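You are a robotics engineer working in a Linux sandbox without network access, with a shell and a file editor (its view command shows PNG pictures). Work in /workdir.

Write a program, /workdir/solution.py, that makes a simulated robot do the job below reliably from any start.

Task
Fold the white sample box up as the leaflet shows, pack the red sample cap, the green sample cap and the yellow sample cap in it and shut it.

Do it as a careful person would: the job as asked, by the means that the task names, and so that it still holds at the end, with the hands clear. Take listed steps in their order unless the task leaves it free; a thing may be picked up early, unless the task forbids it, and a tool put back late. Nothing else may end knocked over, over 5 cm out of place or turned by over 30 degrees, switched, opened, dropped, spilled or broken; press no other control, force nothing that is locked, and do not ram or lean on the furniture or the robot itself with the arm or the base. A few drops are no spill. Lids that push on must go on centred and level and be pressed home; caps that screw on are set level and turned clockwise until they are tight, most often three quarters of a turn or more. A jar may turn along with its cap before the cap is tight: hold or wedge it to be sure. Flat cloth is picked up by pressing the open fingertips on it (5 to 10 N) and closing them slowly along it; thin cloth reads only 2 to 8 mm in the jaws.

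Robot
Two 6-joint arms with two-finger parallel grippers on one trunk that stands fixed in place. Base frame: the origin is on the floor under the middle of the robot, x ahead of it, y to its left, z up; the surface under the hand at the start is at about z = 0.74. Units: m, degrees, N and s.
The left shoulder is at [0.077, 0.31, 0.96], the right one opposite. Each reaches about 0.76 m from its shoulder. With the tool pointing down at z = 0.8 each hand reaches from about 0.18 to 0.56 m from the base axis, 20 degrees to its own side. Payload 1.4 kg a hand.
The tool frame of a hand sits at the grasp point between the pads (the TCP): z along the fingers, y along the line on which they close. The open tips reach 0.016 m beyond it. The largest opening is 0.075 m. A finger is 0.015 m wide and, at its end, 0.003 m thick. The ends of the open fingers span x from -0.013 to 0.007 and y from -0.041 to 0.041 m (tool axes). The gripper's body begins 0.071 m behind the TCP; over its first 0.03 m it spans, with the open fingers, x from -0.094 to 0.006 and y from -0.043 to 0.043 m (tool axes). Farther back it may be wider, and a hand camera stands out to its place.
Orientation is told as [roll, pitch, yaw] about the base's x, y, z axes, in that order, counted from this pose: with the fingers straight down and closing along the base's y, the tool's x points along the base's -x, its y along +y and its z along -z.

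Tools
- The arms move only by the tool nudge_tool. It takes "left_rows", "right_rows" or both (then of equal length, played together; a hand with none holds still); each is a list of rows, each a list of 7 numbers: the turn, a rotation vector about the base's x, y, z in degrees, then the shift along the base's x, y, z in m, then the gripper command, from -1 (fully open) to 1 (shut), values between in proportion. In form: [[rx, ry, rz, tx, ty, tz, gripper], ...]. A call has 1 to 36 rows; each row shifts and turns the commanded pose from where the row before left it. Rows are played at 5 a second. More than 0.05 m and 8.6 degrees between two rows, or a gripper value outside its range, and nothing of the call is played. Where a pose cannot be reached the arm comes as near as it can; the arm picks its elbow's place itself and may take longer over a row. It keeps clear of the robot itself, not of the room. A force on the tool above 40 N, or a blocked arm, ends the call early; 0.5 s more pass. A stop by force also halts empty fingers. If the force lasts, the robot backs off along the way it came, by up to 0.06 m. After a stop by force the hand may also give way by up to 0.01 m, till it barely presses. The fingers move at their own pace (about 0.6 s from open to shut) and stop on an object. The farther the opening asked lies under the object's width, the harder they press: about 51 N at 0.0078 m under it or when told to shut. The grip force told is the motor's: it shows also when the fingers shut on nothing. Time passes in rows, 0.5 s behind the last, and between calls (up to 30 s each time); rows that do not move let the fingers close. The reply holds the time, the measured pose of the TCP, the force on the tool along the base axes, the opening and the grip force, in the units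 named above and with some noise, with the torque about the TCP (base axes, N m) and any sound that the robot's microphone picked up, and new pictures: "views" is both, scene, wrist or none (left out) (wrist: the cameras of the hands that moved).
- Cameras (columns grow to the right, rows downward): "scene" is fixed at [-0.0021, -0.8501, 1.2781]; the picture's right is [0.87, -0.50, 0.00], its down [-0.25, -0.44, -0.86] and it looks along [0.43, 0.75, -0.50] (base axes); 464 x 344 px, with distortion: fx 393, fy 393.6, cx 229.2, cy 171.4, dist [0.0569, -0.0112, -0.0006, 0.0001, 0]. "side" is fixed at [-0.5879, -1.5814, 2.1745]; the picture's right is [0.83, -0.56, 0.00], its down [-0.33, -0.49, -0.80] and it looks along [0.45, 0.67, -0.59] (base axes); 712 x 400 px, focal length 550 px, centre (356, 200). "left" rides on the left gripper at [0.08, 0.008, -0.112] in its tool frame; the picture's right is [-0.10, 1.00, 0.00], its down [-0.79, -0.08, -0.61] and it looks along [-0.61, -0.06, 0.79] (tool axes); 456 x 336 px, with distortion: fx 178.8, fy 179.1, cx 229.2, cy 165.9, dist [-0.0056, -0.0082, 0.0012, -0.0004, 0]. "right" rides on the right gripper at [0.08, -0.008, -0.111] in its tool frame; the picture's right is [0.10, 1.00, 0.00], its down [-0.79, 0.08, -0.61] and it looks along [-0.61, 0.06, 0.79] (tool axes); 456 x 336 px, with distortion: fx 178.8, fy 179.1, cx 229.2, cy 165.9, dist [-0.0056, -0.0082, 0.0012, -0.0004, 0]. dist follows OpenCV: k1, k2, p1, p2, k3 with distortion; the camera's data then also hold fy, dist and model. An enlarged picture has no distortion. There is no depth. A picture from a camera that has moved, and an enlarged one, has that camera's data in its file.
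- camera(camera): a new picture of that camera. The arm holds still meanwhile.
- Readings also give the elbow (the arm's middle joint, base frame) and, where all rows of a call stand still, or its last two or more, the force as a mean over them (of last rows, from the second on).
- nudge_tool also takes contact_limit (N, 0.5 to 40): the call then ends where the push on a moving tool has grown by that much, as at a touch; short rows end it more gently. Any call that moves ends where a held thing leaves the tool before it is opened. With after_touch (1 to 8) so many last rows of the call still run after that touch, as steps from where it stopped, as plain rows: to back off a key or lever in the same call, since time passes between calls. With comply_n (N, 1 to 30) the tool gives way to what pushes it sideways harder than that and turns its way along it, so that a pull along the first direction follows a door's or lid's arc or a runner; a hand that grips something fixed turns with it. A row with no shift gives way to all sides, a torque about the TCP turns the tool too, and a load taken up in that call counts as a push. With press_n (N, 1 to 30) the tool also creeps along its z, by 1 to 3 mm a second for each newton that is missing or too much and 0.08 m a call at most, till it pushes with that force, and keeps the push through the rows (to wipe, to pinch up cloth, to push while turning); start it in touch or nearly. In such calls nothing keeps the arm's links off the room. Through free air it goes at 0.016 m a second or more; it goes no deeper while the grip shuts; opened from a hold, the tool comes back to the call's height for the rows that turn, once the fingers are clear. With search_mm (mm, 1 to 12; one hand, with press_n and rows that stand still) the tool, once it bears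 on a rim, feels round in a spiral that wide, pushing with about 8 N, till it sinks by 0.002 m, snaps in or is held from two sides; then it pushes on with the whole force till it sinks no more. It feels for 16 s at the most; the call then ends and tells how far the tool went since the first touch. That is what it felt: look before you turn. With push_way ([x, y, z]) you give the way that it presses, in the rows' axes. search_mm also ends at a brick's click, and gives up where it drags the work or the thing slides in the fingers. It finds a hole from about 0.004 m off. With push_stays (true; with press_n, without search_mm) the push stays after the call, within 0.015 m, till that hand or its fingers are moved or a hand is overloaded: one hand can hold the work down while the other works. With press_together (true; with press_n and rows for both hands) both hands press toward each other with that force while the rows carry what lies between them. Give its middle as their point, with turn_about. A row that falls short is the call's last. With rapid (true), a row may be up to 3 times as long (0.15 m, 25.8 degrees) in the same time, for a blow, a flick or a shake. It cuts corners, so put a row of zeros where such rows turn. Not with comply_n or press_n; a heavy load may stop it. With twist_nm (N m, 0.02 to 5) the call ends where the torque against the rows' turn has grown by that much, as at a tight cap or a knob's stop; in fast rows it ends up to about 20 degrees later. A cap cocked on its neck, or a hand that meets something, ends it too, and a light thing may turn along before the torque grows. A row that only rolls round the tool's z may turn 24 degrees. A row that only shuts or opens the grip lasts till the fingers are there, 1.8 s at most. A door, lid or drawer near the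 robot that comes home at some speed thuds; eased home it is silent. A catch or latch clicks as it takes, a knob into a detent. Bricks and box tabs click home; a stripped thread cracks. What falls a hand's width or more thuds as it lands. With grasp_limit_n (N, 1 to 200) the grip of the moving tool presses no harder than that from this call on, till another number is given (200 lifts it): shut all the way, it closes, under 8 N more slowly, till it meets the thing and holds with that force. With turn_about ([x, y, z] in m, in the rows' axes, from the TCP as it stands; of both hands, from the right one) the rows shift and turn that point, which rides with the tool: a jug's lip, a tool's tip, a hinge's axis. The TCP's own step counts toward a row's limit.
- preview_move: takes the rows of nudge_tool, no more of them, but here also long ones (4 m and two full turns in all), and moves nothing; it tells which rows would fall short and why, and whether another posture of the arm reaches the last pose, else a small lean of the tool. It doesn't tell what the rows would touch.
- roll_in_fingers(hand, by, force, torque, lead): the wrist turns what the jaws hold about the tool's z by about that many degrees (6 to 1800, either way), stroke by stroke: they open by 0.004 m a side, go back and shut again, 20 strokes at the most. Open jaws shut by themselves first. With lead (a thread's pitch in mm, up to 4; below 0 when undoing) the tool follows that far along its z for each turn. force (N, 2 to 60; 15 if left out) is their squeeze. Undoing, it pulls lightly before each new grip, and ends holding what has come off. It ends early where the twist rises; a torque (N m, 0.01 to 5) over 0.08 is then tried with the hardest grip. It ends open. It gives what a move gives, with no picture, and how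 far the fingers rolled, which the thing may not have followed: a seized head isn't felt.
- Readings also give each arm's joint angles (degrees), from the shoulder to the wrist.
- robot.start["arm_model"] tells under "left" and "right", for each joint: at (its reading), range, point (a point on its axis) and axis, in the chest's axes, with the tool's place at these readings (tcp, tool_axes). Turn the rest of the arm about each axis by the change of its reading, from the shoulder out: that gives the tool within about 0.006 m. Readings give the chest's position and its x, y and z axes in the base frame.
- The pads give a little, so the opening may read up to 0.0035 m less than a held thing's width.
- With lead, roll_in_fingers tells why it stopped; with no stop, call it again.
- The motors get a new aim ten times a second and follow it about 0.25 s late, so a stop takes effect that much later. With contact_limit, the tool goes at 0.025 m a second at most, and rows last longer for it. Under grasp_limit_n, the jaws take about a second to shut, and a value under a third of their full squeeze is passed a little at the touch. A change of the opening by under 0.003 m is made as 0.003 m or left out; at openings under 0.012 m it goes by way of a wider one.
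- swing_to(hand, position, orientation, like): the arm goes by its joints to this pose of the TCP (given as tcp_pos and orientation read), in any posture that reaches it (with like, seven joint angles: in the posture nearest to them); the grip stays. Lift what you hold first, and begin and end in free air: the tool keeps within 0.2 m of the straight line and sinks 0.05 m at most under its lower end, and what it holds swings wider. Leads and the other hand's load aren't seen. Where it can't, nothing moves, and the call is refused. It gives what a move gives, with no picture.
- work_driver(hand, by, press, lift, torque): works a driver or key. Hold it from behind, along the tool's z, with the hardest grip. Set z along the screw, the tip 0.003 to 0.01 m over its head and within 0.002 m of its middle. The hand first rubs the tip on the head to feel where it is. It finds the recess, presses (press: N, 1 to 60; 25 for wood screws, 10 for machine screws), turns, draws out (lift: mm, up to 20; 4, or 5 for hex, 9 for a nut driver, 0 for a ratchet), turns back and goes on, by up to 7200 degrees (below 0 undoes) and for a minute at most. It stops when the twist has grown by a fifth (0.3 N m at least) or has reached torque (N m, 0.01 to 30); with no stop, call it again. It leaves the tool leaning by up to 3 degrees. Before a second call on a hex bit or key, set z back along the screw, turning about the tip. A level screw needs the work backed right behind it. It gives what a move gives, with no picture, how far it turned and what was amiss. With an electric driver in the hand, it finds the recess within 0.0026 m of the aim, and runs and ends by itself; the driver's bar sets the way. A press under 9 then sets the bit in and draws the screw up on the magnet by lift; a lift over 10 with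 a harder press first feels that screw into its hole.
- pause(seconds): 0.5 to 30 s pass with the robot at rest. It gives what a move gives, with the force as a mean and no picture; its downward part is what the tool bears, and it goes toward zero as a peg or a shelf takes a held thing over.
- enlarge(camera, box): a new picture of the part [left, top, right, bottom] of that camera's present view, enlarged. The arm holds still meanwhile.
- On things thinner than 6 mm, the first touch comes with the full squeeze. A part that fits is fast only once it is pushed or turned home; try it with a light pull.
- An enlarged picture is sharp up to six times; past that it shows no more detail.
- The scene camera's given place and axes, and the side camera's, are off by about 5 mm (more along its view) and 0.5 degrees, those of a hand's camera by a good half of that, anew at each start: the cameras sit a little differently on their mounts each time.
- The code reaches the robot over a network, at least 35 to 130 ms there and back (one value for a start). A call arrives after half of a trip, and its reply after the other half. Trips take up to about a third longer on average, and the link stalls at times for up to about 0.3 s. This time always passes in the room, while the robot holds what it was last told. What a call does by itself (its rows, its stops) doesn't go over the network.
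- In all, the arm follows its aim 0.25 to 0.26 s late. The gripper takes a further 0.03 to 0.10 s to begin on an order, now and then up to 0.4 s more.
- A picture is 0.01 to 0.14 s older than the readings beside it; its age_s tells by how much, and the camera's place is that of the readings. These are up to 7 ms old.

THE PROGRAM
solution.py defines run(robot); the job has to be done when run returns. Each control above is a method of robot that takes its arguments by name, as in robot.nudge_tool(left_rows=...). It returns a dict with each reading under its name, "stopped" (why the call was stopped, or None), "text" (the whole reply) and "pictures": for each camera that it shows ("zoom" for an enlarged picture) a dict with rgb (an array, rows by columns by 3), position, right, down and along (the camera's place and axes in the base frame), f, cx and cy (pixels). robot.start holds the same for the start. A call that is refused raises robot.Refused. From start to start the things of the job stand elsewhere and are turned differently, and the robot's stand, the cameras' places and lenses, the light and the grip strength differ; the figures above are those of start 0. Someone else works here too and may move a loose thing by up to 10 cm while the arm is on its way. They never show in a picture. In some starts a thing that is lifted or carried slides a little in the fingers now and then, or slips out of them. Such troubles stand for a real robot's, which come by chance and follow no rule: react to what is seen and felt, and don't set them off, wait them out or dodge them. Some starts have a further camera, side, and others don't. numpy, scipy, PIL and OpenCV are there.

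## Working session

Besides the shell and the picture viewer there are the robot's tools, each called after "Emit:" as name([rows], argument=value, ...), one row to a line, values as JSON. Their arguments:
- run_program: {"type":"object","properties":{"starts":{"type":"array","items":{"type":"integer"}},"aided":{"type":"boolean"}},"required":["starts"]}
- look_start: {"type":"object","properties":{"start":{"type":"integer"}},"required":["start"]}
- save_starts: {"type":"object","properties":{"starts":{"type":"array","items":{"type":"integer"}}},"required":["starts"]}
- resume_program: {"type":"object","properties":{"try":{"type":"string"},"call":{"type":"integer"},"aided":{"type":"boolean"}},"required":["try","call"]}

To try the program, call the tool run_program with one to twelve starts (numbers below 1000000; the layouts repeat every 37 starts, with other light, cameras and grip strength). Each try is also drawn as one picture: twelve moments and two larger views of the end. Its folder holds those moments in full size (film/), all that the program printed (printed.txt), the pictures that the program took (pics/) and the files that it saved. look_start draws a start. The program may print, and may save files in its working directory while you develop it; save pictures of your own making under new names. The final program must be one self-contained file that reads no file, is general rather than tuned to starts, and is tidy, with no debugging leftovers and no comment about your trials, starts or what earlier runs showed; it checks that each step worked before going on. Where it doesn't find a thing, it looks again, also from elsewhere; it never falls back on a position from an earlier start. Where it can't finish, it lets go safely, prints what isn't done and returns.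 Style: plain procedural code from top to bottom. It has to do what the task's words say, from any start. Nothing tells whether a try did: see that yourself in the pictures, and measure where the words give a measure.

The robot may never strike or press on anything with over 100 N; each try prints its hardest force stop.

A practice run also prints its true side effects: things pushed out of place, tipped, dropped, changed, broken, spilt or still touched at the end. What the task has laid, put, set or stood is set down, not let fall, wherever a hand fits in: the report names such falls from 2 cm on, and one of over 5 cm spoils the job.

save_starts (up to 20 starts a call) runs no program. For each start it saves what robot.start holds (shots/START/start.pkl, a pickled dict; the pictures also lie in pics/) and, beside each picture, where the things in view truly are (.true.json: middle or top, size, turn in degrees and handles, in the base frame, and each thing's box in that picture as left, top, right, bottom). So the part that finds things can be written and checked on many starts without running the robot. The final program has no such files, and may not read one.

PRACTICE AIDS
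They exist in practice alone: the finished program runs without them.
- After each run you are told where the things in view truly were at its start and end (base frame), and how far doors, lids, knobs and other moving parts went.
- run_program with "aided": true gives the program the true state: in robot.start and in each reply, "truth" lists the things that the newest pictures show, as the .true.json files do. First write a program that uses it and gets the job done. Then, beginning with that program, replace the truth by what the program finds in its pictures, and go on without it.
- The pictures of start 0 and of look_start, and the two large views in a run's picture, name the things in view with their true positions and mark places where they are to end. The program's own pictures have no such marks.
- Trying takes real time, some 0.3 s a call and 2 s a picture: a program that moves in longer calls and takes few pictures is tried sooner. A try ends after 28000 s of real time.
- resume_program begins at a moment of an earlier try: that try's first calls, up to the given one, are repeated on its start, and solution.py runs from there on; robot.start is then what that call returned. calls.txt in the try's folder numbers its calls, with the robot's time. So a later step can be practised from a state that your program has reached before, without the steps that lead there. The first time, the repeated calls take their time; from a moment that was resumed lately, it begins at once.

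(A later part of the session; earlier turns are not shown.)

```bash
cd /workdir; cat src/z_run.py; cat dev/build.py
```

```text
# ---------------------------------------------------------------- the job

def begin(robot):
    S.__dict__.clear()
    S.robot, S.reading, S.clicked = robot, robot.start, False
    S.arm = {h: arm_model(robot.start, h) for h in HANDS}
    S.sent = {h: (read_pose(h), 75) for h in HANDS}
    S.bias = {h: np.zeros(6) for h in HANDS}
    S.holding, S.held_at, S.lost = dict.fromkeys(HANDS), None, dict.fromkeys(HANDS, False)
    S.mount, S.mounts_seen = {}, {h: [] for h in HANDS}
    S.estimate = np.r_[400, 0, 180, TABLE_Z, np.zeros(48)].astype(float)
    S.cov = np.diag(np.r_[0, 0, 0, 6, ARM_SPREAD, ARM_SPREAD] ** 2)
    S.angle, S.doubt, S.unknown = dict.fromkeys(HINGES, 0.), dict.fromkeys(HINGES, 0.), {}
    S.edge, S.caps, S.unchecked = 0, {}, set()


def recover():
    """Free both hands and see afresh where the box and the caps are."""
    back_off()
    y = S.estimate[1]
    views = [overlook('left', 330), overlook('right', np.clip(y - 60, -330, -80)), overlook('right', -380),
             overlook('left', np.clip(y + 150, 0, 200))]
    if not find_box(views):
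        raise Mishap('the box is not seen')
    see_caps(views)


def achieve(what, done, action, *arguments, tries=5, needed=True):
    """Do a step, with more effort each time, until its result is seen."""
    upset = False
    for effort in range(tries + 1):
        try:
            if upset:
                recover()
            upset = False
            if done():
                return
            if effort < tries:
                action(*arguments, min(effort, 2))
        except Mishap as trouble:
            print('Trouble before %s: %s' % (what, trouble))
            upset = True
    if needed or upset:
        raise Failed('could not see to it that ' + what)


def clear_caps():
    achieve('the caps are out of the way', lambda: not caps_in_the_way(), lambda _: put_aside(caps_in_the_way()[0]), tries=8)


def do_job():
    survey()
    clear_caps()
    achieve('the card lies where it is folded', lambda: is_at(S.tray_spot, 12, 4), lambda _: go_to(S.tray_spot, 12, 4))
    for s in (1, -1):
        achieve('a side is up', folded(('side', s), 87.5), fold_side, s)
    for s in (-1, 1):
        achieve('a back ear is in', folded(('ear', s, 1), 78), fold_ear, s, 1)
    achieve('the inner wall is off the table', folded('inner', 9), crease_inner)
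    for s in (-1, 1):
        achieve('a front ear is in', folded(('ear', s, -1), 84), fold_ear, s, -1)
    for s in (1, -1):
        achieve('a side is upright', lambda: abs(S.angle['side', s] - 89.7) < 1.3, stand_side, s, tries=3, needed=False)
    achieve('the front wall is up', folded('front', 30), raise_front)
    achieve('the tabs are locked', front_locked, lock_front)
    expect_locked(0)
    achieve('the tray stands by the caps', lambda: is_at(S.packing_spot, 25, 10), lambda _: go_to(S.packing_spot, 25, 10))
    for colour in COLOURS:
        achieve('the %s cap is packed' % colour, lambda: is_packed(colour), pack, colour, tries=8)
    for s in (1, -1):
        achieve('a wing is up', folded(('wing', s), 90), fold_wing, s)
    achieve('the flap is up', folded('flap', 48), fold_flap)
    achieve('the lid is shut', lambda: known('back', 'lid') and lid_angle() > 175.5, shut_lid, tries=4)


def run(robot):
    begin(robot)
    try:
        do_job()
        print('The box is folded, packed and shut.')
    except (Failed, Mishap) as trouble:
        print('The job is not finished:', trouble)
    back_off()
"""build.py [final] | [last=N] [from=RUN:STEP|RUN:vCALL] [quiet] [extra=file]"""
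import sys,glob,pickle
src=''.join(open(f).read() for f in sorted(glob.glob('/workdir/src/*.py')))
A=dict((a.split('=')+[1])[:2] for a in sys.argv[1:])
if 'final' not in A:
    run,step=A.get('from',':0').split(':')
    if run:
        run=glob.glob('/workdir/runs/'+(run.replace('.','_start') if '.' in run else run+'*'))[0].split('/')[-1]
        if step[0]=='v': print('resume',run,'call',step[1:]); step='-'+step[1:]
        else: print('resume',run,'call',pickle.load(open('/workdir/runs/%s/ck.pkl'%run,'rb'))[int(step)]['n'])
    src+='\nFROM_RUN,FROM_STEP,LAST_STEP,VERBOSE=%r,%s,%s,%s\n'%(run,step,A.get('last',99),'quiet' not in A)+open('/workdir/dev/hook.py').read()
    if 'extra' in A: src+=open(A['extra']).read()
compile(src,'solution.py','exec'); open('/workdir/solution.py','w').write(src)
```

Emit:
run_program(starts=[65,71,42,55,63,45,50,53,61,37])

```text
start 65: the program ran to its end; ended at 1106 s after 712 calls; force stops 0; side effects: none; picture: runs/134_start65/film.png
truly, at the start (base frame, m): white sample box middle [0.467, -0.302, 0.741], turned -174.0 degrees; red sample cap middle [0.346, 0.013, 0.753], turned -53.0 degrees; white sample box inside top [0.467, -0.304, 0.743], turned -174.0 degrees; green sample cap middle [0.433, 0.003, 0.753], turned 96.0 degrees; yellow sample cap middle [0.419, 0.108, 0.753], turned -60.0 degrees; white paste jar middle [0.335, 0.365, 0.759], turned -90.0 degrees; white sample box right side middle [0.355, -0.313, 0.741], turned to 0.0 degrees (shut 90.0, open 0.0); white sample box right front ear middle [0.344, -0.197, 0.741], turned to -0.0 degrees (shut 90.0, open 0.0); teal box middle [0.52, 0.28, 0.767], turned -90.0 degrees; purple paste jar middle [0.335, 0.195, 0.759], turned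 -90.0 degrees; white sample box right back ear middle [0.367, -0.43, 0.741], turned to 0.0 degrees (shut 90.0, open 0.0); white sample box front wall middle [0.455, -0.186, 0.741], turned to -0.0 degrees (shut 90.0, open 0.0); white sample box wall top middle [0.452, -0.157, 0.741], turned to -0.0 degrees (shut 90.0, open 0.0); white sample box inner wall middle [0.45, -0.129, 0.741], turned to 0.0 degrees (shut 90.0, open 0.0); white sample box back wall middle [0.479, -0.419, 0.741], turned to -0.0 degrees (shut 90.0, open 0.0); white sample box right lid wing middle [0.389, -0.544, 0.741], turned to 0.0 degrees (shut 90.0, open 0.0)
truly, at the end (base frame, m): white sample box middle [0.395, -0.039, 0.741], turned -179.0 degrees; red sample cap middle [0.396, -0.085, 0.756], turned -45.0 degrees; white sample box inside top [0.395, -0.041, 0.743], turned -179.0 degrees; green sample cap middle [0.427, -0.019, 0.756], turned 85.0 degrees; yellow sample cap middle [0.359, -0.019, 0.756], turned 65.0 degrees; white sample box wall top middle [0.393, 0.05, 0.793], turned to 84.0 degrees (shut 90.0, open 0.0); white sample box inner wall middle [0.393, 0.046, 0.768], turned to 95.1 degrees (shut 90.0, open 0.0); white sample box front wall middle [0.393, 0.053, 0.767], turned to 89.5 degrees (shut 90.0, open 0.0); white sample box lid flap middle [0.393, 0.041, 0.765], turned to 85.3 degrees (shut 90.0, open 0.0); white sample box right front ear middle [0.336, 0.049, 0.767], turned to 89.6 degrees (shut 90.0, open 0.0); white sample box lid middle [0.395, -0.046, 0.789], turned to 94.5 degrees (shut 90.0, open 0.0); white sample box left front ear middle [0.45, 0.05, 0.767], turned to 89.6 degrees (shut 90.0, open 0.0); white sample box right lid wing middle [0.314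, -0.045, 0.769], turned to 95.4 degrees (shut 90.0, open 0.0); white sample box right side middle [0.308, -0.04, 0.767], turned to 90.4 degrees (shut 90.0, open 0.0); white sample box left lid wing middle [0.475, -0.042, 0.769], turned to 94.9 degrees (shut 90.0, open 0.0); white sample box left side middle [0.481, -0.038, 0.767], turned to 90.4 degrees (shut 90.0, open 0.0)
truly, parts that move: white sample box right side turns from 90 (shut) to 0 (open) degrees: 0 at the start, 0 to 161.1 on the way, 90.4 at the end; white sample box right front ear turns from 90 (shut) to 0 (open) degrees: -0 at the start, -78.9 to 172 on the way, 89.6 at the end; white sample box right back ear turns from 90 (shut) to 0 (open) degrees: 0 at the start, -78.9 to 172 on the way, 89.5 at the end; white sample box front wall turns from 90 (shut) to 0 (open) degrees: -0 at the start, -0.1 to 90.9 on the way, 89.5 at the end; white sample box wall top turns from 90 (shut) to 0 (open) degrees: -0 at the start, -0.1 to 97.8 on the way, 84 at the end; white sample box inner wall turns from 90 (shut) to 0 (open) degrees: 0 at the start, -0.2 to 108.9 on the way, 95.1 at the end; white sample box back wall turns from 90 (shut) to 0 (open) degrees: -0 at the start, -2 to 90.5 on the way, 87.7 at the end; white sample box right lid wing turns from 90 (shut) to 0 (open) degrees: 0 at the start, 0 to 172 on the way, 95.4 at the end
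Trouble before the lid is shut: it found no way there; nothing moved
The box is folded, packed and shut.

start 71: the program ran to its end; ended at 1361 s after 902 calls; force stops 1, the hardest at 40 N; side effects: none; picture: runs/134_start71/film.png
truly, at the start (base frame, m): white sample box middle [0.333, -0.141, 0.741], turned 148.0 degrees; red sample cap middle [0.284, 0.113, 0.753], turned -127.0 degrees; white sample box inside top [0.332, -0.143, 0.743], turned 148.0 degrees; green sample cap middle [0.428, 0.134, 0.753], turned -1.0 degrees; yellow sample cap middle [0.525, 0.158, 0.753], turned -4.0 degrees; white sample box right side middle [0.238, -0.083, 0.741], turned to 0.0 degrees (shut 90.0, open 0.0); white sample box front wall middle [0.395, -0.041, 0.741], turned to -0.0 degrees (shut 90.0, open 0.0); white sample box back wall middle [0.272, -0.241, 0.741], turned to -0.0 degrees (shut 90.0, open 0.0); white sample box right front ear middle [0.299, 0.017, 0.741], turned to -0.0 degrees (shut 90.0, open 0.0); white sample box wall top middle [0.41, -0.017, 0.741], turned to -0.0 degrees (shut 90.0, open 0.0); white sample box left side middle [0.429, -0.2, 0.741], turned to -0.0 degrees (shut 90.0, open 0.0); white sample box right back ear middle [0.177, -0.182, 0.741], turned to 0.0 degrees (shut 90.0, open 0.0); white sample box inner wall middle [0.425, 0.008, 0.741], turned to -0.0 degrees (shut 90.0, open 0.0); white sample box left front ear middle [0.49, -0.1, 0.741], turned to -0.0 degrees (shut 90.0, open 0.0); purple paste jar middle [0.235, 0.295, 0.759], turned -90.0 degrees; white sample box left back ear middle [0.368, -0.299, 0.741], turned to 0.0 degrees (shut 90.0, open 0.0)
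truly, at the end (base frame, m): white sample box middle [0.401, 0.035, 0.741], turned 173.0 degrees; red sample cap middle [0.394, -0.013, 0.756], turned -149.0 degrees; white sample box inside top [0.401, 0.034, 0.743], turned 173.0 degrees; green sample cap middle [0.434, 0.051, 0.756], turned 27.0 degrees; yellow sample cap middle [0.364, 0.061, 0.756], turned 17.0 degrees; white sample box wall top middle [0.411, 0.123, 0.793], turned to 81.7 degrees (shut 90.0, open 0.0); white sample box lid flap middle [0.41, 0.115, 0.769], turned to 86.5 degrees (shut 90.0, open 0.0); white sample box inner wall middle [0.411, 0.119, 0.768], turned to 97.4 degrees (shut 90.0, open 0.0); white sample box front wall middle [0.412, 0.126, 0.767], turned to 89.5 degrees (shut 90.0, open 0.0); white sample box right front ear middle [0.354, 0.13, 0.767], turned to 89.6 degrees (shut 90.0, open 0.0); white sample box lid middle [0.4, 0.028, 0.791], turned to 93.2 degrees (shut 90.0, open 0.0); white sample box left front ear middle [0.468, 0.116, 0.767], turned to 89.6 degrees (shut 90.0, open 0.0); white sample box right lid wing middle [0.323, 0.04, 0.771], turned to 102.6 degrees (shut 90.0, open 0.0); white sample box right side middle [0.315, 0.045, 0.767], turned to 90.3 degrees (shut 90.0, open 0.0); white sample box left lid wing middle [0.481, 0.022, 0.771], turned to 93.1 degrees (shut 90.0, open 0.0); white sample box left side middle [0.487, 0.025, 0.767], turned to 90.3 degrees (shut 90.0, open 0.0)
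truly, parts that move: white sample box right side turns from 90 (shut) to 0 (open) degrees: 0 at the start, 0 to 161 on the way, 90.3 at the end; white sample box front wall turns from 90 (shut) to 0 (open) degrees: -0 at the start, -1.2 to 90.7 on the way, 89.5 at the end; white sample box back wall turns from 90 (shut) to 0 (open) degrees: -0 at the start, -2.2 to 90.6 on the way, 87.7 at the end; white sample box right front ear turns from 90 (shut) to 0 (open) degrees: -0 at the start, -78.2 to 172 on the way, 89.6 at the end; white sample box wall top turns from 90 (shut) to 0 (open) degrees: -0 at the start, -0 to 97.7 on the way, 81.7 at the end; white sample box left side turns from 90 (shut) to 0 (open) degrees: -0 at the start, -0 to 160.5 on the way, 90.3 at the end; white sample box right back ear turns from 90 (shut) to 0 (open) degrees: 0 at the start, -78.2 to 172 on the way, 90.3 at the end; white sample box inner wall turns from 90 (shut) to 0 (open) degrees: -0 at the start, -0.7 to 109.6 on the way, 97.4 at the end
Trouble before the card lies where it is folded: stopped in row 15 (right hand): the force on the tool passed its limit at 40 N (the readings are from after the stop); the commanded pose is now the measured one
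Trouble before a wing is up: the left hand is held up
The box is folded, packed and shut.

start 42: the program ran to its end; ended at 1315 s after 833 calls; force stops 0; side effects: none; picture: runs/134_start42/film.png
truly, at the start (base frame, m): white sample box middle [0.454, -0.226, 0.741], turned -167.0 degrees; red sample cap middle [0.333, 0.023, 0.753], turned 113.0 degrees; white sample box inside top [0.454, -0.227, 0.743], turned -167.0 degrees; green sample cap middle [0.535, 0.13, 0.753], turned -151.0 degrees; yellow sample cap middle [0.464, 0.035, 0.753], turned 105.0 degrees; white sample box right side middle [0.344, -0.25, 0.741], turned to 0.0 degrees (shut 90.0, open 0.0); white sample box right front ear middle [0.319, -0.136, 0.741], turned to -0.0 degrees (shut 90.0, open 0.0); white paste jar middle [0.335, 0.415, 0.759], turned -90.0 degrees; white sample box front wall middle [0.428, -0.111, 0.741], turned to -0.0 degrees (shut 90.0, open 0.0); white sample box right back ear middle [0.37, -0.364, 0.741], turned to 0.0 degrees (shut 90.0, open 0.0); white sample box wall top middle [0.422, -0.083, 0.741], turned to -0.0 degrees (shut 90.0, open 0.0); white sample box inner wall middle [0.415, -0.055, 0.741], turned to 0.0 degrees (shut 90.0, open 0.0); white sample box back wall middle [0.48, -0.34, 0.741], turned to -0.0 degrees (shut 90.0, open 0.0); purple paste jar middle [0.335, 0.245, 0.759], turned -90.0 degrees; white sample box left side middle [0.563, -0.201, 0.741], turned to 0.0 degrees (shut 90.0, open 0.0); white sample box left front ear middle [0.537, -0.086, 0.741], turned to -0.0 degrees (shut 90.0, open 0.0)
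truly, at the end (base frame, m): white sample box middle [0.391, 0.002, 0.741], turned 180.0 degrees; red sample cap middle [0.389, -0.042, 0.756], turned -30.0 degrees; white sample box inside top [0.391, 0.0, 0.743], turned 180.0 degrees; green sample cap middle [0.424, 0.021, 0.756], turned -131.0 degrees; yellow sample cap middle [0.354, 0.021, 0.756], turned 81.0 degrees; white sample box right front ear middle [0.334, 0.091, 0.767], turned to 89.6 degrees (shut 90.0, open 0.0); white sample box wall top middle [0.392, 0.09, 0.793], turned to 83.7 degrees (shut 90.0, open 0.0); purple paste jar middle [0.335, 0.245, 0.759], turned -90.0 degrees; white sample box front wall middle [0.392, 0.094, 0.767], turned to 89.5 degrees (shut 90.0, open 0.0); white sample box inner wall middle [0.392, 0.087, 0.768], turned to 95.4 degrees (shut 90.0, open 0.0); white sample box lid flap middle [0.392, 0.082, 0.765], turned to 85.4 degrees (shut 90.0, open 0.0); white sample box right side middle [0.305, 0.002, 0.767], turned to 90.2 degrees (shut 90.0, open 0.0); white sample box right lid wing middle [0.311, -0.002, 0.769], turned to 95.5 degrees (shut 90.0, open 0.0); white sample box lid middle [0.391, -0.005, 0.789], turned to 94.4 degrees (shut 90.0, open 0.0); white sample box left front ear middle [0.449, 0.09, 0.767], turned to 89.6 degrees (shut 90.0, open 0.0); white sample box right back ear middle [0.333, -0.086, 0.767], turned to 90.3 degrees (shut 90.0, open 0.0)
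truly, parts that move: white sample box right side turns from 90 (shut) to 0 (open) degrees: 0 at the start, 0 to 161.1 on the way, 90.2 at the end; white sample box right front ear turns from 90 (shut) to 0 (open) degrees: -0 at the start, -78.9 to 172 on the way, 89.6 at the end; white sample box front wall turns from 90 (shut) to 0 (open) degrees: -0 at the start, -0.8 to 90.7 on the way, 89.5 at the end; white sample box right back ear turns from 90 (shut) to 0 (open) degrees: 0 at the start, -78.8 to 172 on the way, 90.3 at the end; white sample box wall top turns from 90 (shut) to 0 (open) degrees: -0 at the start, -0.1 to 97.3 on the way, 83.7 at the end; white sample box inner wall turns from 90 (shut) to 0 (open) degrees: 0 at the start, -0.1 to 110 on the way, 95.4 at the end; white sample box back wall turns from 90 (shut) to 0 (open) degrees: -0 at the start, -3.3 to 90.6 on the way, 87.7 at the end; white sample box left side turns from 90 (shut) to 0 (open) degrees: 0 at the start, 0 to 161.2 on the way, 90.3 at the end
Trouble before a side is up: stopped in row 7 (right hand): the arm was blocked (hand on something outside); the commanded pose is now the measured one
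Trouble before a back ear is in: the right hand is held up
Trouble before the lid is shut: the left camera does not see the box and its folds
Trouble before the lid is shut: the left camera does not see the box and its folds
Trouble before the lid is shut: the left camera does not see the box and its folds
The job is not finished: could not see to it that the lid is shut

start 55: the program ran to its end; ended at 919 s after 585 calls; force stops 0; side effects: none; picture: runs/134_start55/film.png
truly, at the start (base frame, m): white sample box middle [0.415, -0.091, 0.741], turned 166.0 degrees; red sample cap middle [0.341, 0.253, 0.753], turned 147.0 degrees; white sample box inside top [0.415, -0.093, 0.743], turned 166.0 degrees; green sample cap middle [0.492, 0.226, 0.753], turned 130.0 degrees; yellow sample cap middle [0.651, 0.242, 0.753], turned -137.0 degrees; white sample box right side middle [0.306, -0.065, 0.741], turned to -0.0 degrees (shut 90.0, open 0.0); white sample box right back ear middle [0.279, -0.179, 0.741], turned to 0.0 degrees (shut 90.0, open 0.0); white sample box right front ear middle [0.334, 0.049, 0.741], turned to -0.0 degrees (shut 90.0, open 0.0); white sample box back wall middle [0.387, -0.205, 0.741], turned to -0.0 degrees (shut 90.0, open 0.0); white sample box front wall middle [0.442, 0.023, 0.741], turned to -0.0 degrees (shut 90.0, open 0.0); white sample box wall top middle [0.449, 0.051, 0.741], turned to -0.0 degrees (shut 90.0, open 0.0); white sample box left side middle [0.524, -0.118, 0.741], turned to 0.0 degrees (shut 90.0, open 0.0); purple paste jar middle [0.335, 0.395, 0.759], turned -90.0 degrees; white sample box inner wall middle [0.456, 0.078, 0.741], turned to -0.0 degrees (shut 90.0, open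 0.0); white sample box right lid wing middle [0.261, -0.294, 0.741], turned to 0.0 degrees (shut 90.0, open 0.0); white sample box left back ear middle [0.496, -0.231, 0.741], turned to 0.0 degrees (shut 90.0, open 0.0)
truly, at the end (base frame, m): white sample box middle [0.391, 0.034, 0.741], turned 178.0 degrees; red sample cap middle [0.388, -0.009, 0.756], turned 177.0 degrees; white sample box inside top [0.391, 0.032, 0.743], turned 178.0 degrees; yellow sample cap middle [0.355, 0.055, 0.756], turned -160.0 degrees; white sample box wall top middle [0.395, 0.122, 0.793], turned to 82.3 degrees (shut 90.0, open 0.0); white sample box lid flap middle [0.395, 0.114, 0.771], turned to 87.2 degrees (shut 90.0, open 0.0); white sample box lid middle [0.391, 0.027, 0.792], turned to 92.6 degrees (shut 90.0, open 0.0); white sample box inner wall middle [0.395, 0.118, 0.768], turned to 96.8 degrees (shut 90.0, open 0.0); white sample box front wall middle [0.395, 0.126, 0.767], turned to 89.5 degrees (shut 90.0, open 0.0); white sample box right front ear middle [0.338, 0.125, 0.767], turned to 89.6 degrees (shut 90.0, open 0.0); white sample box left front ear middle [0.452, 0.12, 0.767], turned to 89.6 degrees (shut 90.0, open 0.0); white sample box right lid wing middle [0.311, 0.033, 0.772], turned to 95.6 degrees (shut 90.0, open 0.0); white sample box right side middle [0.305, 0.037, 0.767], turned to 90.5 degrees (shut 90.0, open 0.0); white sample box left lid wing middle [0.472, 0.027, 0.772], turned to 94.1 degrees (shut 90.0, open 0.0); white sample box left side middle [0.478, 0.03, 0.767], turned to 90.4 degrees (shut 90.0, open 0.0); white sample box back wall middle [0.387, -0.059, 0.767], turned to 87.6 degrees (shut 90.0, open 0.0)
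truly, parts that move: white sample box right side turns from 90 (shut) to 0 (open) degrees: -0 at the start, -0 to 161.1 on the way, 90.5 at the end; white sample box right back ear turns from 90 (shut) to 0 (open) degrees: 0 at the start, -78.6 to 172 on the way, 91 at the end; white sample box right front ear turns from 90 (shut) to 0 (open) degrees: -0 at the start, -78.7 to 172 on the way, 89.6 at the end; white sample box back wall turns from 90 (shut) to 0 (open) degrees: -0 at the start, -2.1 to 90.6 on the way, 87.6 at the end; white sample box front wall turns from 90 (shut) to 0 (open) degrees: -0 at the start, -1.4 to 90.8 on the way, 89.5 at the end; white sample box wall top turns from 90 (shut) to 0 (open) degrees: -0 at the start, -0 to 97.9 on the way, 82.3 at the end; white sample box left side turns from 90 (shut) to 0 (open) degrees: 0 at the start, 0 to 160.9 on the way, 90.4 at the end; white sample box inner wall turns from 90 (shut) to 0 (open) degrees: -0 at the start, -0.1 to 106.6 on the way, 96.8 at the end
The box is folded, packed and shut.

start 63: the program ran to its end; ended at 1011 s after 632 calls; force stops 0; side effects: none; picture: runs/134_start63/film.png
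truly, at the start (base frame, m): white sample box middle [0.449, -0.278, 0.741], turned -159.0 degrees; red sample cap middle [0.521, 0.199, 0.753], turned -162.0 degrees; white sample box inside top [0.45, -0.28, 0.743], turned -159.0 degrees; green sample cap middle [0.481, 0.02, 0.753], turned -83.0 degrees; yellow sample cap middle [0.613, 0.172, 0.753], turned 26.0 degrees; white paste jar middle [0.335, 0.465, 0.759], turned -90.0 degrees; purple paste jar middle [0.335, 0.295, 0.759], turned -90.0 degrees; white sample box right front ear middle [0.302, -0.209, 0.741], turned to -0.0 degrees (shut 90.0, open 0.0); white sample box inner wall middle [0.386, -0.115, 0.741], turned to 0.0 degrees (shut 90.0, open 0.0); white sample box wall top middle [0.396, -0.142, 0.741], turned to -0.0 degrees (shut 90.0, open 0.0); white sample box front wall middle [0.406, -0.169, 0.741], turned to -0.0 degrees (shut 90.0, open 0.0); white sample box right side middle [0.345, -0.319, 0.741], turned to 0.0 degrees (shut 90.0, open 0.0); white sample box left front ear middle [0.511, -0.128, 0.741], turned to -0.0 degrees (shut 90.0, open 0.0); teal box middle [0.52, 0.38, 0.767], turned -90.0 degrees; white sample box left side middle [0.554, -0.237, 0.741], turned to 0.0 degrees (shut 90.0, open 0.0); white sample box right back ear middle [0.388, -0.428, 0.741], turned to 0.0 degrees (shut 90.0, open 0.0)
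truly, at the end (base frame, m): white sample box middle [0.406, 0.029, 0.741], turned 177.0 degrees; red sample cap middle [0.402, -0.013, 0.756], turned 99.0 degrees; white sample box inside top [0.406, 0.028, 0.743], turned 177.0 degrees; green sample cap middle [0.438, 0.047, 0.756], turned -33.0 degrees; yellow sample cap middle [0.367, 0.054, 0.756], turned 31.0 degrees; white sample box wall top middle [0.41, 0.118, 0.793], turned to 82.7 degrees (shut 90.0, open 0.0); white sample box lid flap middle [0.41, 0.11, 0.772], turned to 87.5 degrees (shut 90.0, open 0.0); white sample box inner wall middle [0.41, 0.114, 0.768], turned to 96.4 degrees (shut 90.0, open 0.0); white sample box front wall middle [0.41, 0.121, 0.767], turned to 89.5 degrees (shut 90.0, open 0.0); white sample box lid middle [0.405, 0.022, 0.793], turned to 92.2 degrees (shut 90.0, open 0.0); white sample box right front ear middle [0.353, 0.12, 0.767], turned to 89.6 degrees (shut 90.0, open 0.0); white sample box left front ear middle [0.467, 0.115, 0.767], turned to 89.6 degrees (shut 90.0, open 0.0); white sample box right lid wing middle [0.326, 0.03, 0.773], turned to 95.8 degrees (shut 90.0, open 0.0); white sample box right side middle [0.319, 0.034, 0.767], turned to 90.4 degrees (shut 90.0, open 0.0); white sample box left lid wing middle [0.486, 0.022, 0.773], turned to 94.9 degrees (shut 90.0, open 0.0); white sample box left side middle [0.492, 0.025, 0.767], turned to 90.2 degrees (shut 90.0, open 0.0)
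truly, parts that move: white sample box right front ear turns from 90 (shut) to 0 (open) degrees: -0 at the start, -78.8 to 172 on the way, 89.6 at the end; white sample box inner wall turns from 90 (shut) to 0 (open) degrees: 0 at the start, -0.2 to 106 on the way, 96.4 at the end; white sample box wall top turns from 90 (shut) to 0 (open) degrees: -0 at the start, -0.1 to 98 on the way, 82.7 at the end; white sample box front wall turns from 90 (shut) to 0 (open) degrees: -0 at the start, -0.1 to 90.7 on the way, 89.5 at the end; white sample box right side turns from 90 (shut) to 0 (open) degrees: 0 at the start, 0 to 161.1 on the way, 90.4 at the end; white sample box left front ear turns from 90 (shut) to 0 (open) degrees: -0 at the start, -78.2 to 171.6 on the way, 89.6 at the end; white sample box left side turns from 90 (shut) to 0 (open) degrees: 0 at the start, 0 to 160.9 on the way, 90.2 at the end; white sample box right back ear turns from 90 (shut) to 0 (open) degrees: 0 at the start, -78.7 to 172 on the way, 90 at the end
The box is folded, packed and shut.

start 45: the program ran to its end; ended at 1222 s after 747 calls; force stops 0; side effects: none; picture: runs/134_start45/film.png
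truly, at the start (base frame, m): white sample box middle [0.467, -0.224, 0.741], turned 171.0 degrees; red sample cap middle [0.521, 0.021, 0.753], turned 100.0 degrees; white sample box inside top [0.467, -0.225, 0.743], turned 171.0 degrees; green sample cap middle [0.68, 0.039, 0.753], turned 168.0 degrees; yellow sample cap middle [0.361, 0.164, 0.753], turned -64.0 degrees; white sample box right front ear middle [0.375, -0.09, 0.741], turned to -0.0 degrees (shut 90.0, open 0.0); white sample box right side middle [0.356, -0.206, 0.741], turned to 0.0 degrees (shut 90.0, open 0.0); white paste jar middle [0.335, 0.415, 0.759], turned -90.0 degrees; white sample box front wall middle [0.485, -0.108, 0.741], turned to -0.0 degrees (shut 90.0, open 0.0); white sample box wall top middle [0.49, -0.079, 0.741], turned to -0.0 degrees (shut 90.0, open 0.0); white sample box right back ear middle [0.338, -0.321, 0.741], turned to 0.0 degrees (shut 90.0, open 0.0); white sample box inner wall middle [0.494, -0.051, 0.741], turned to 0.0 degrees (shut 90.0, open 0.0); purple paste jar middle [0.335, 0.245, 0.759], turned -90.0 degrees; white sample box back wall middle [0.449, -0.339, 0.741], turned to -0.0 degrees (shut 90.0, open 0.0); white sample box left front ear middle [0.596, -0.125, 0.741], turned to -0.0 degrees (shut 90.0, open 0.0); white sample box left side middle [0.578, -0.241, 0.741], turned to 0.0 degrees (shut 90.0, open 0.0)
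truly, at the end (base frame, m): white sample box middle [0.375, -0.005, 0.741], turned -178.0 degrees; red sample cap middle [0.377, -0.047, 0.756], turned 25.0 degrees; white sample box inside top [0.375, -0.007, 0.743], turned -178.0 degrees; green sample cap middle [0.409, 0.018, 0.756], turned -27.0 degrees; yellow sample cap middle [0.34, 0.013, 0.756], turned -63.0 degrees; white sample box wall top middle [0.372, 0.084, 0.793], turned to 84.3 degrees (shut 90.0, open 0.0); white sample box inner wall middle [0.372, 0.08, 0.768], turned to 94.9 degrees (shut 90.0, open 0.0); white sample box front wall middle [0.372, 0.087, 0.767], turned to 89.5 degrees (shut 90.0, open 0.0); white sample box lid flap middle [0.372, 0.075, 0.765], turned to 85.2 degrees (shut 90.0, open 0.0); white sample box lid middle [0.376, -0.012, 0.789], turned to 94.5 degrees (shut 90.0, open 0.0); white sample box right front ear middle [0.316, 0.081, 0.766], turned to 89.6 degrees (shut 90.0, open 0.0); white sample box left front ear middle [0.429, 0.086, 0.767], turned to 89.6 degrees (shut 90.0, open 0.0); white sample box right lid wing middle [0.296, -0.012, 0.769], turned to 95.9 degrees (shut 90.0, open 0.0); white sample box right side middle [0.29, -0.008, 0.767], turned to 91.2 degrees (shut 90.0, open 0.0); white sample box left lid wing middle [0.454, -0.006, 0.769], turned to 100.0 degrees (shut 90.0, open 0.0); white sample box left side middle [0.462, -0.002, 0.767], turned to 90.1 degrees (shut 90.0, open 0.0)
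truly, parts that move: white sample box right front ear turns from 90 (shut) to 0 (open) degrees: -0 at the start, -78.8 to 172 on the way, 89.6 at the end; white sample box right side turns from 90 (shut) to 0 (open) degrees: 0 at the start, 0 to 161.1 on the way, 91.2 at the end; white sample box front wall turns from 90 (shut) to 0 (open) degrees: -0 at the start, -0.6 to 90.7 on the way, 89.5 at the end; white sample box wall top turns from 90 (shut) to 0 (open) degrees: -0 at the start, -0 to 97.4 on the way, 84.3 at the end; white sample box right back ear turns from 90 (shut) to 0 (open) degrees: 0 at the start, -78.8 to 172 on the way, 90.1 at the end; white sample box inner wall turns from 90 (shut) to 0 (open) degrees: 0 at the start, -0.3 to 109.6 on the way, 94.9 at the end; white sample box back wall turns from 90 (shut) to 0 (open) degrees: -0 at the start, -2.1 to 90.6 on the way, 87.7 at the end; white sample box left front ear turns from 90 (shut) to 0 (open) degrees: -0 at the start, -77.8 to 172 on the way, 89.6 at the end
Trouble before a wing is up: stopped in row 7 (right hand): the arm was blocked (hand on something outside); the commanded pose is now the measured one
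The box is folded, packed and shut.

start 50: the program ran to its end; ended at 1373 s after 880 calls; force stops 0; side effects: none; picture: runs/134_start50/film.png
truly, at the start (base frame, m): white sample box middle [0.402, -0.093, 0.741], turned 143.0 degrees; red sample cap middle [0.258, 0.242, 0.753], turned -114.0 degrees; white sample box inside top [0.401, -0.095, 0.743], turned 143.0 degrees; green sample cap middle [0.485, 0.19, 0.753], turned 106.0 degrees; yellow sample cap middle [0.389, 0.146, 0.753], turned -97.0 degrees; white sample box right side middle [0.312, -0.026, 0.741], turned to 0.0 degrees (shut 90.0, open 0.0); white sample box right back ear middle [0.243, -0.12, 0.741], turned to 0.0 degrees (shut 90.0, open 0.0); white sample box back wall middle [0.332, -0.187, 0.741], turned to -0.0 degrees (shut 90.0, open 0.0); purple paste jar middle [0.235, 0.345, 0.759], turned -90.0 degrees; white sample box right front ear middle [0.383, 0.068, 0.741], turned to -0.0 degrees (shut 90.0, open 0.0); white sample box front wall middle [0.473, 0.0, 0.741], turned to -0.0 degrees (shut 90.0, open 0.0); white sample box left side middle [0.492, -0.161, 0.741], turned to 0.0 degrees (shut 90.0, open 0.0); white sample box left back ear middle [0.422, -0.254, 0.741], turned to 0.0 degrees (shut 90.0, open 0.0); white sample box wall top middle [0.49, 0.024, 0.741], turned to -0.0 degrees (shut 90.0, open 0.0); white sample box right lid wing middle [0.181, -0.219, 0.741], turned to 0.0 degrees (shut 90.0, open 0.0); teal box middle [0.42, 0.43, 0.767], turned -90.0 degrees
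truly, at the end (base frame, m): white sample box middle [0.42, 0.028, 0.741], turned 178.0 degrees; red sample cap middle [0.417, -0.021, 0.756], turned -114.0 degrees; white sample box inside top [0.42, 0.026, 0.743], turned 178.0 degrees; white sample box wall top middle [0.423, 0.116, 0.793], turned to 82.5 degrees (shut 90.0, open 0.0); white sample box right side middle [0.334, 0.03, 0.767], turned to 90.2 degrees (shut 90.0, open 0.0); white sample box front wall middle [0.423, 0.119, 0.767], turned to 89.6 degrees (shut 90.0, open 0.0); white sample box inner wall middle [0.423, 0.113, 0.768], turned to 97.8 degrees (shut 90.0, open 0.0); white sample box right lid wing middle [0.339, 0.026, 0.769], turned to 93.2 degrees (shut 90.0, open 0.0); white sample box lid flap middle [0.423, 0.108, 0.765], turned to 84.0 degrees (shut 90.0, open 0.0); white sample box lid middle [0.42, 0.021, 0.789], turned to 94.5 degrees (shut 90.0, open 0.0); purple paste jar middle [0.235, 0.345, 0.759], turned -90.0 degrees; white sample box left front ear middle [0.48, 0.114, 0.767], turned to 89.6 degrees (shut 90.0, open 0.0); white sample box right back ear middle [0.36, -0.059, 0.767], turned to 89.7 degrees (shut 90.0, open 0.0); white sample box left lid wing middle [0.498, 0.021, 0.769], turned to 101.2 degrees (shut 90.0, open 0.0); white sample box left side middle [0.507, 0.025, 0.767], turned to 90.2 degrees (shut 90.0, open 0.0); white sample box back wall middle [0.417, -0.065, 0.767], turned to 87.7 degrees (shut 90.0, open 0.0)
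truly, parts that move: white sample box right side turns from 90 (shut) to 0 (open) degrees: 0 at the start, 0 to 161.1 on the way, 90.2 at the end; white sample box right back ear turns from 90 (shut) to 0 (open) degrees: 0 at the start, -78.8 to 172 on the way, 89.7 at the end; white sample box back wall turns from 90 (shut) to 0 (open) degrees: -0 at the start, -2.1 to 90.5 on the way, 87.7 at the end; white sample box right front ear turns from 90 (shut) to 0 (open) degrees: -0 at the start, -78.9 to 172 on the way, 89.6 at the end; white sample box front wall turns from 90 (shut) to 0 (open) degrees: -0 at the start, -0.1 to 90.7 on the way, 89.6 at the end; white sample box left side turns from 90 (shut) to 0 (open) degrees: 0 at the start, 0 to 160.8 on the way, 90.2 at the end; white sample box left back ear turns from 90 (shut) to 0 (open) degrees: 0 at the start, -77.8 to 165.1 on the way, 89.5 at the end; white sample box wall top turns from 90 (shut) to 0 (open) degrees: -0 at the start, -0 to 97.4 on the way, 82.5 at the end
Trouble before the lid is shut: the left camera does not see the box and its folds
Trouble before the lid is shut: the left camera does not see the box and its folds
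The job is not finished: could not see to it that the lid is shut

start 53: the program ran to its end; ended at 1007 s after 646 calls; force stops 0; side effects: none; picture: runs/134_start53/film.png
truly, at the start (base frame, m): white sample box middle [0.478, -0.183, 0.741], turned 148.0 degrees; red sample cap middle [0.429, 0.175, 0.753], turned 64.0 degrees; white sample box inside top [0.477, -0.184, 0.743], turned 148.0 degrees; green sample cap middle [0.59, 0.108, 0.753], turned 26.0 degrees; yellow sample cap middle [0.749, 0.17, 0.753], turned -100.0 degrees; white paste jar middle [0.385, 0.465, 0.759], turned -90.0 degrees; white sample box right side middle [0.383, -0.123, 0.741], turned to 0.0 degrees (shut 90.0, open 0.0); white sample box right back ear middle [0.321, -0.222, 0.741], turned to 0.0 degrees (shut 90.0, open 0.0); white sample box back wall middle [0.415, -0.282, 0.741], turned to -0.0 degrees (shut 90.0, open 0.0); white sample box right front ear middle [0.446, -0.024, 0.741], turned to -0.0 degrees (shut 90.0, open 0.0); white sample box right lid wing middle [0.268, -0.325, 0.741], turned to 0.0 degrees (shut 90.0, open 0.0); white sample box front wall middle [0.541, -0.084, 0.741], turned to -0.0 degrees (shut 90.0, open 0.0); purple paste jar middle [0.385, 0.295, 0.759], turned -90.0 degrees; white sample box lid middle [0.356, -0.377, 0.741], turned to -0.0 degrees (shut 90.0, open 0.0); white sample box wall top middle [0.556, -0.059, 0.741], turned to -0.0 degrees (shut 90.0, open 0.0); white sample box left side middle [0.573, -0.243, 0.741], turned to -0.0 degrees (shut 90.0, open 0.0)
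truly, at the end (base frame, m): white sample box middle [0.424, 0.037, 0.741], turned 178.0 degrees; red sample cap middle [0.422, -0.004, 0.756], turned -13.0 degrees; white sample box inside top [0.424, 0.035, 0.743], turned 178.0 degrees; green sample cap middle [0.459, 0.057, 0.756], turned 68.0 degrees; yellow sample cap middle [0.388, 0.06, 0.756], turned -52.0 degrees; white sample box wall top middle [0.427, 0.125, 0.793], turned to 82.9 degrees (shut 90.0, open 0.0); white sample box lid flap middle [0.427, 0.117, 0.77], turned to 86.9 degrees (shut 90.0, open 0.0); white sample box inner wall middle [0.427, 0.122, 0.768], turned to 96.2 degrees (shut 90.0, open 0.0); white sample box front wall middle [0.427, 0.129, 0.767], turned to 89.5 degrees (shut 90.0, open 0.0); white sample box lid middle [0.424, 0.03, 0.792], turned to 92.8 degrees (shut 90.0, open 0.0); white sample box right front ear middle [0.37, 0.127, 0.767], turned to 89.6 degrees (shut 90.0, open 0.0); white sample box left front ear middle [0.484, 0.123, 0.767], turned to 89.6 degrees (shut 90.0, open 0.0); white sample box right lid wing middle [0.344, 0.036, 0.772], turned to 96.2 degrees (shut 90.0, open 0.0); white sample box right side middle [0.338, 0.04, 0.767], turned to 90.5 degrees (shut 90.0, open 0.0); white sample box left lid wing middle [0.502, 0.031, 0.772], turned to 100.6 degrees (shut 90.0, open 0.0); white sample box left side middle [0.51, 0.034, 0.767], turned to 90.4 degrees (shut 90.0, open 0.0)
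truly, parts that move: white sample box right side turns from 90 (shut) to 0 (open) degrees: 0 at the start, 0 to 161.4 on the way, 90.5 at the end; white sample box right back ear turns from 90 (shut) to 0 (open) degrees: 0 at the start, -78.9 to 172 on the way, 91.6 at the end; white sample box back wall turns from 90 (shut) to 0 (open) degrees: -0 at the start, -2.1 to 90.6 on the way, 87.7 at the end; white sample box right front ear turns from 90 (shut) to 0 (open) degrees: -0 at the start, -78.9 to 172 on the way, 89.6 at the end; white sample box right lid wing turns from 90 (shut) to 0 (open) degrees: 0 at the start, 0 to 172 on the way, 96.2 at the end; white sample box front wall turns from 90 (shut) to 0 (open) degrees: -0 at the start, -0.1 to 90.6 on the way, 89.5 at the end; white sample box lid turns from 90 (shut) to 0 (open) degrees: -0 at the start, -1.1 to 92.8 on the way, 92.8 at the end; white sample box wall top turns from 90 (shut) to 0 (open) degrees: -0 at the start, -0 to 98 on the way, 82.9 at the end
Trouble before a wing is up: stopped in row 7 (right hand): the arm was blocked (hand on something outside); the commanded pose is now the measured one
The box is folded, packed and shut.

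start 61: the program ran to its end; ended at 1100 s after 728 calls; force stops 0; side effects: none; picture: runs/134_start61/film.png
truly, at the start (base frame, m): white sample box middle [0.524, -0.148, 0.741], turned 176.0 degrees; red sample cap middle [0.371, 0.122, 0.753], turned -44.0 degrees; white sample box inside top [0.524, -0.15, 0.743], turned 176.0 degrees; green sample cap middle [0.516, 0.146, 0.753], turned -12.0 degrees; yellow sample cap middle [0.677, 0.097, 0.753], turned 18.0 degrees; white sample box right side middle [0.412, -0.141, 0.741], turned to 0.0 degrees (shut 90.0, open 0.0); white sample box right front ear middle [0.42, -0.024, 0.741], turned to -0.0 degrees (shut 90.0, open 0.0); white paste jar middle [0.335, 0.515, 0.759], turned -90.0 degrees; white sample box right back ear middle [0.404, -0.257, 0.741], turned to 0.0 degrees (shut 90.0, open 0.0); purple paste jar middle [0.335, 0.345, 0.759], turned -90.0 degrees; white sample box front wall middle [0.532, -0.031, 0.741], turned to -0.0 degrees (shut 90.0, open 0.0); white sample box wall top middle [0.534, -0.002, 0.741], turned to -0.0 degrees (shut 90.0, open 0.0); white sample box back wall middle [0.516, -0.265, 0.741], turned to -0.0 degrees (shut 90.0, open 0.0); white sample box inner wall middle [0.536, 0.026, 0.741], turned to 0.0 degrees (shut 90.0, open 0.0); white sample box right lid wing middle [0.407, -0.374, 0.741], turned to 0.0 degrees (shut 90.0, open 0.0); teal box middle [0.52, 0.43, 0.767], turned -90.0 degrees
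truly, at the end (base frame, m): white sample box middle [0.385, 0.045, 0.741], turned 178.0 degrees; red sample cap middle [0.383, 0.0, 0.756], turned -112.0 degrees; white sample box inside top [0.385, 0.043, 0.743], turned 178.0 degrees; green sample cap middle [0.418, 0.064, 0.756], turned 16.0 degrees; yellow sample cap middle [0.349, 0.067, 0.756], turned 8.0 degrees; white sample box wall top middle [0.388, 0.134, 0.793], turned to 82.5 degrees (shut 90.0, open 0.0); white sample box lid flap middle [0.388, 0.125, 0.77], turned to 87.0 degrees (shut 90.0, open 0.0); white sample box inner wall middle [0.388, 0.13, 0.768], turned to 96.6 degrees (shut 90.0, open 0.0); white sample box front wall middle [0.389, 0.137, 0.767], turned to 89.5 degrees (shut 90.0, open 0.0); white sample box lid middle [0.385, 0.038, 0.792], turned to 92.8 degrees (shut 90.0, open 0.0); white sample box right front ear middle [0.331, 0.135, 0.767], turned to 89.6 degrees (shut 90.0, open 0.0); white sample box left front ear middle [0.445, 0.131, 0.767], turned to 89.6 degrees (shut 90.0, open 0.0); white sample box right lid wing middle [0.304, 0.044, 0.772], turned to 90.9 degrees (shut 90.0, open 0.0); white sample box right side middle [0.299, 0.048, 0.767], turned to 90.3 degrees (shut 90.0, open 0.0); white sample box left lid wing middle [0.466, 0.038, 0.772], turned to 94.6 degrees (shut 90.0, open 0.0); white sample box left side middle [0.472, 0.042, 0.767], turned to 90.3 degrees (shut 90.0, open 0.0)
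truly, parts that move: white sample box right side turns from 90 (shut) to 0 (open) degrees: 0 at the start, 0 to 161.2 on the way, 90.3 at the end; white sample box right front ear turns from 90 (shut) to 0 (open) degrees: -0 at the start, -78.9 to 172 on the way, 89.6 at the end; white sample box right back ear turns from 90 (shut) to 0 (open) degrees: 0 at the start, -78.9 to 172 on the way, 90.2 at the end; white sample box front wall turns from 90 (shut) to 0 (open) degrees: -0 at the start, -0.1 to 90.9 on the way, 89.5 at the end; white sample box wall top turns from 90 (shut) to 0 (open) degrees: -0 at the start, -0.2 to 97.9 on the way, 82.5 at the end; white sample box back wall turns from 90 (shut) to 0 (open) degrees: -0 at the start, -2 to 90.5 on the way, 87.6 at the end; white sample box inner wall turns from 90 (shut) to 0 (open) degrees: 0 at the start, -0.2 to 108.4 on the way, 96.6 at the end; white sample box right lid wing turns from 90 (shut) to 0 (open) degrees: 0 at the start, 0 to 163 on the way, 90.9 at the end
Trouble before the yellow cap is packed: stopped in row 5 (left hand): the held thing left the tool; the commanded pose is now the measured one
The box is folded, packed and shut.

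start 37: the program ran to its end; ended at 1007 s after 664 calls; force stops 0; side effects: none; picture: runs/134_start37/film.png
truly, at the start (base frame, m): white sample box middle [0.533, -0.187, 0.741], turned 173.0 degrees; red sample cap middle [0.353, 0.183, 0.753], turned 56.0 degrees; white sample box inside top [0.533, -0.189, 0.743], turned 173.0 degrees; green sample cap middle [0.356, 0.006, 0.753], turned -33.0 degrees; yellow sample cap middle [0.591, 0.193, 0.753], turned -134.0 degrees; white sample box right front ear middle [0.438, -0.056, 0.741], turned to -0.0 degrees (shut 90.0, open 0.0); purple paste jar middle [0.335, 0.295, 0.759], turned -90.0 degrees; white sample box right side middle [0.422, -0.173, 0.741], turned to 0.0 degrees (shut 90.0, open 0.0); white sample box right back ear middle [0.407, -0.289, 0.741], turned to 0.0 degrees (shut 90.0, open 0.0); white sample box inner wall middle [0.556, -0.014, 0.741], turned to 0.0 degrees (shut 90.0, open 0.0); white sample box wall top middle [0.552, -0.042, 0.741], turned to -0.0 degrees (shut 90.0, open 0.0); white sample box front wall middle [0.549, -0.071, 0.741], turned to -0.0 degrees (shut 90.0, open 0.0); white sample box right lid wing middle [0.402, -0.405, 0.741], turned to 0.0 degrees (shut 90.0, open 0.0); white sample box back wall middle [0.518, -0.304, 0.741], turned to -0.0 degrees (shut 90.0, open 0.0); teal box middle [0.52, 0.38, 0.767], turned -90.0 degrees; white sample box lid middle [0.504, -0.415, 0.741], turned to 0.0 degrees (shut 90.0, open 0.0)
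truly, at the end (base frame, m): white sample box middle [0.401, 0.034, 0.741], turned 177.0 degrees; red sample cap middle [0.397, -0.01, 0.756], turned -2.0 degrees; green sample cap middle [0.432, 0.054, 0.756], turned 20.0 degrees; yellow sample cap middle [0.363, 0.058, 0.756], turned 161.0 degrees; white sample box wall top middle [0.406, 0.122, 0.793], turned to 82.4 degrees (shut 90.0, open 0.0); white sample box lid flap middle [0.405, 0.114, 0.77], turned to 87.0 degrees (shut 90.0, open 0.0); white sample box inner wall middle [0.406, 0.118, 0.768], turned to 96.7 degrees (shut 90.0, open 0.0); white sample box lid middle [0.4, 0.026, 0.792], turned to 92.8 degrees (shut 90.0, open 0.0); white sample box front wall middle [0.406, 0.125, 0.767], turned to 89.5 degrees (shut 90.0, open 0.0); white sample box right front ear middle [0.349, 0.125, 0.767], turned to 89.6 degrees (shut 90.0, open 0.0); white sample box left front ear middle [0.463, 0.119, 0.767], turned to 89.6 degrees (shut 90.0, open 0.0); white sample box right lid wing middle [0.321, 0.034, 0.772], turned to 95.0 degrees (shut 90.0, open 0.0); white sample box right side middle [0.315, 0.038, 0.767], turned to 90.5 degrees (shut 90.0, open 0.0); white sample box left lid wing middle [0.481, 0.025, 0.772], turned to 95.6 degrees (shut 90.0, open 0.0); white sample box left side middle [0.487, 0.029, 0.767], turned to 89.9 degrees (shut 90.0, open 0.0); white sample box back wall middle [0.396, -0.059, 0.767], turned to 87.6 degrees (shut 90.0, open 0.0)
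truly, parts that move: white sample box right front ear turns from 90 (shut) to 0 (open) degrees: -0 at the start, -78.7 to 172 on the way, 89.6 at the end; white sample box right side turns from 90 (shut) to 0 (open) degrees: 0 at the start, 0 to 161.1 on the way, 90.5 at the end; white sample box right back ear turns from 90 (shut) to 0 (open) degrees: 0 at the start, -78.7 to 172 on the way, 90.5 at the end; white sample box inner wall turns from 90 (shut) to 0 (open) degrees: 0 at the start, -0.1 to 110.2 on the way, 96.7 at the end; white sample box wall top turns from 90 (shut) to 0 (open) degrees: -0 at the start, -0 to 97.4 on the way, 82.4 at the end; white sample box front wall turns from 90 (shut) to 0 (open) degrees: -0 at the start, -1.2 to 90.7 on the way, 89.5 at the end; white sample box right lid wing turns from 90 (shut) to 0 (open) degrees: 0 at the start, 0 to 171.2 on the way, 95 at the end; white sample box back wall turns from 90 (shut) to 0 (open) degrees: -0 at the start, -2 to 90.6 on the way, 87.6 at the end
Trouble before the yellow cap is packed: stopped in row 8 (left hand): the held thing left the tool; the commanded pose is now the measured one
The box is folded, packed and shut.
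```

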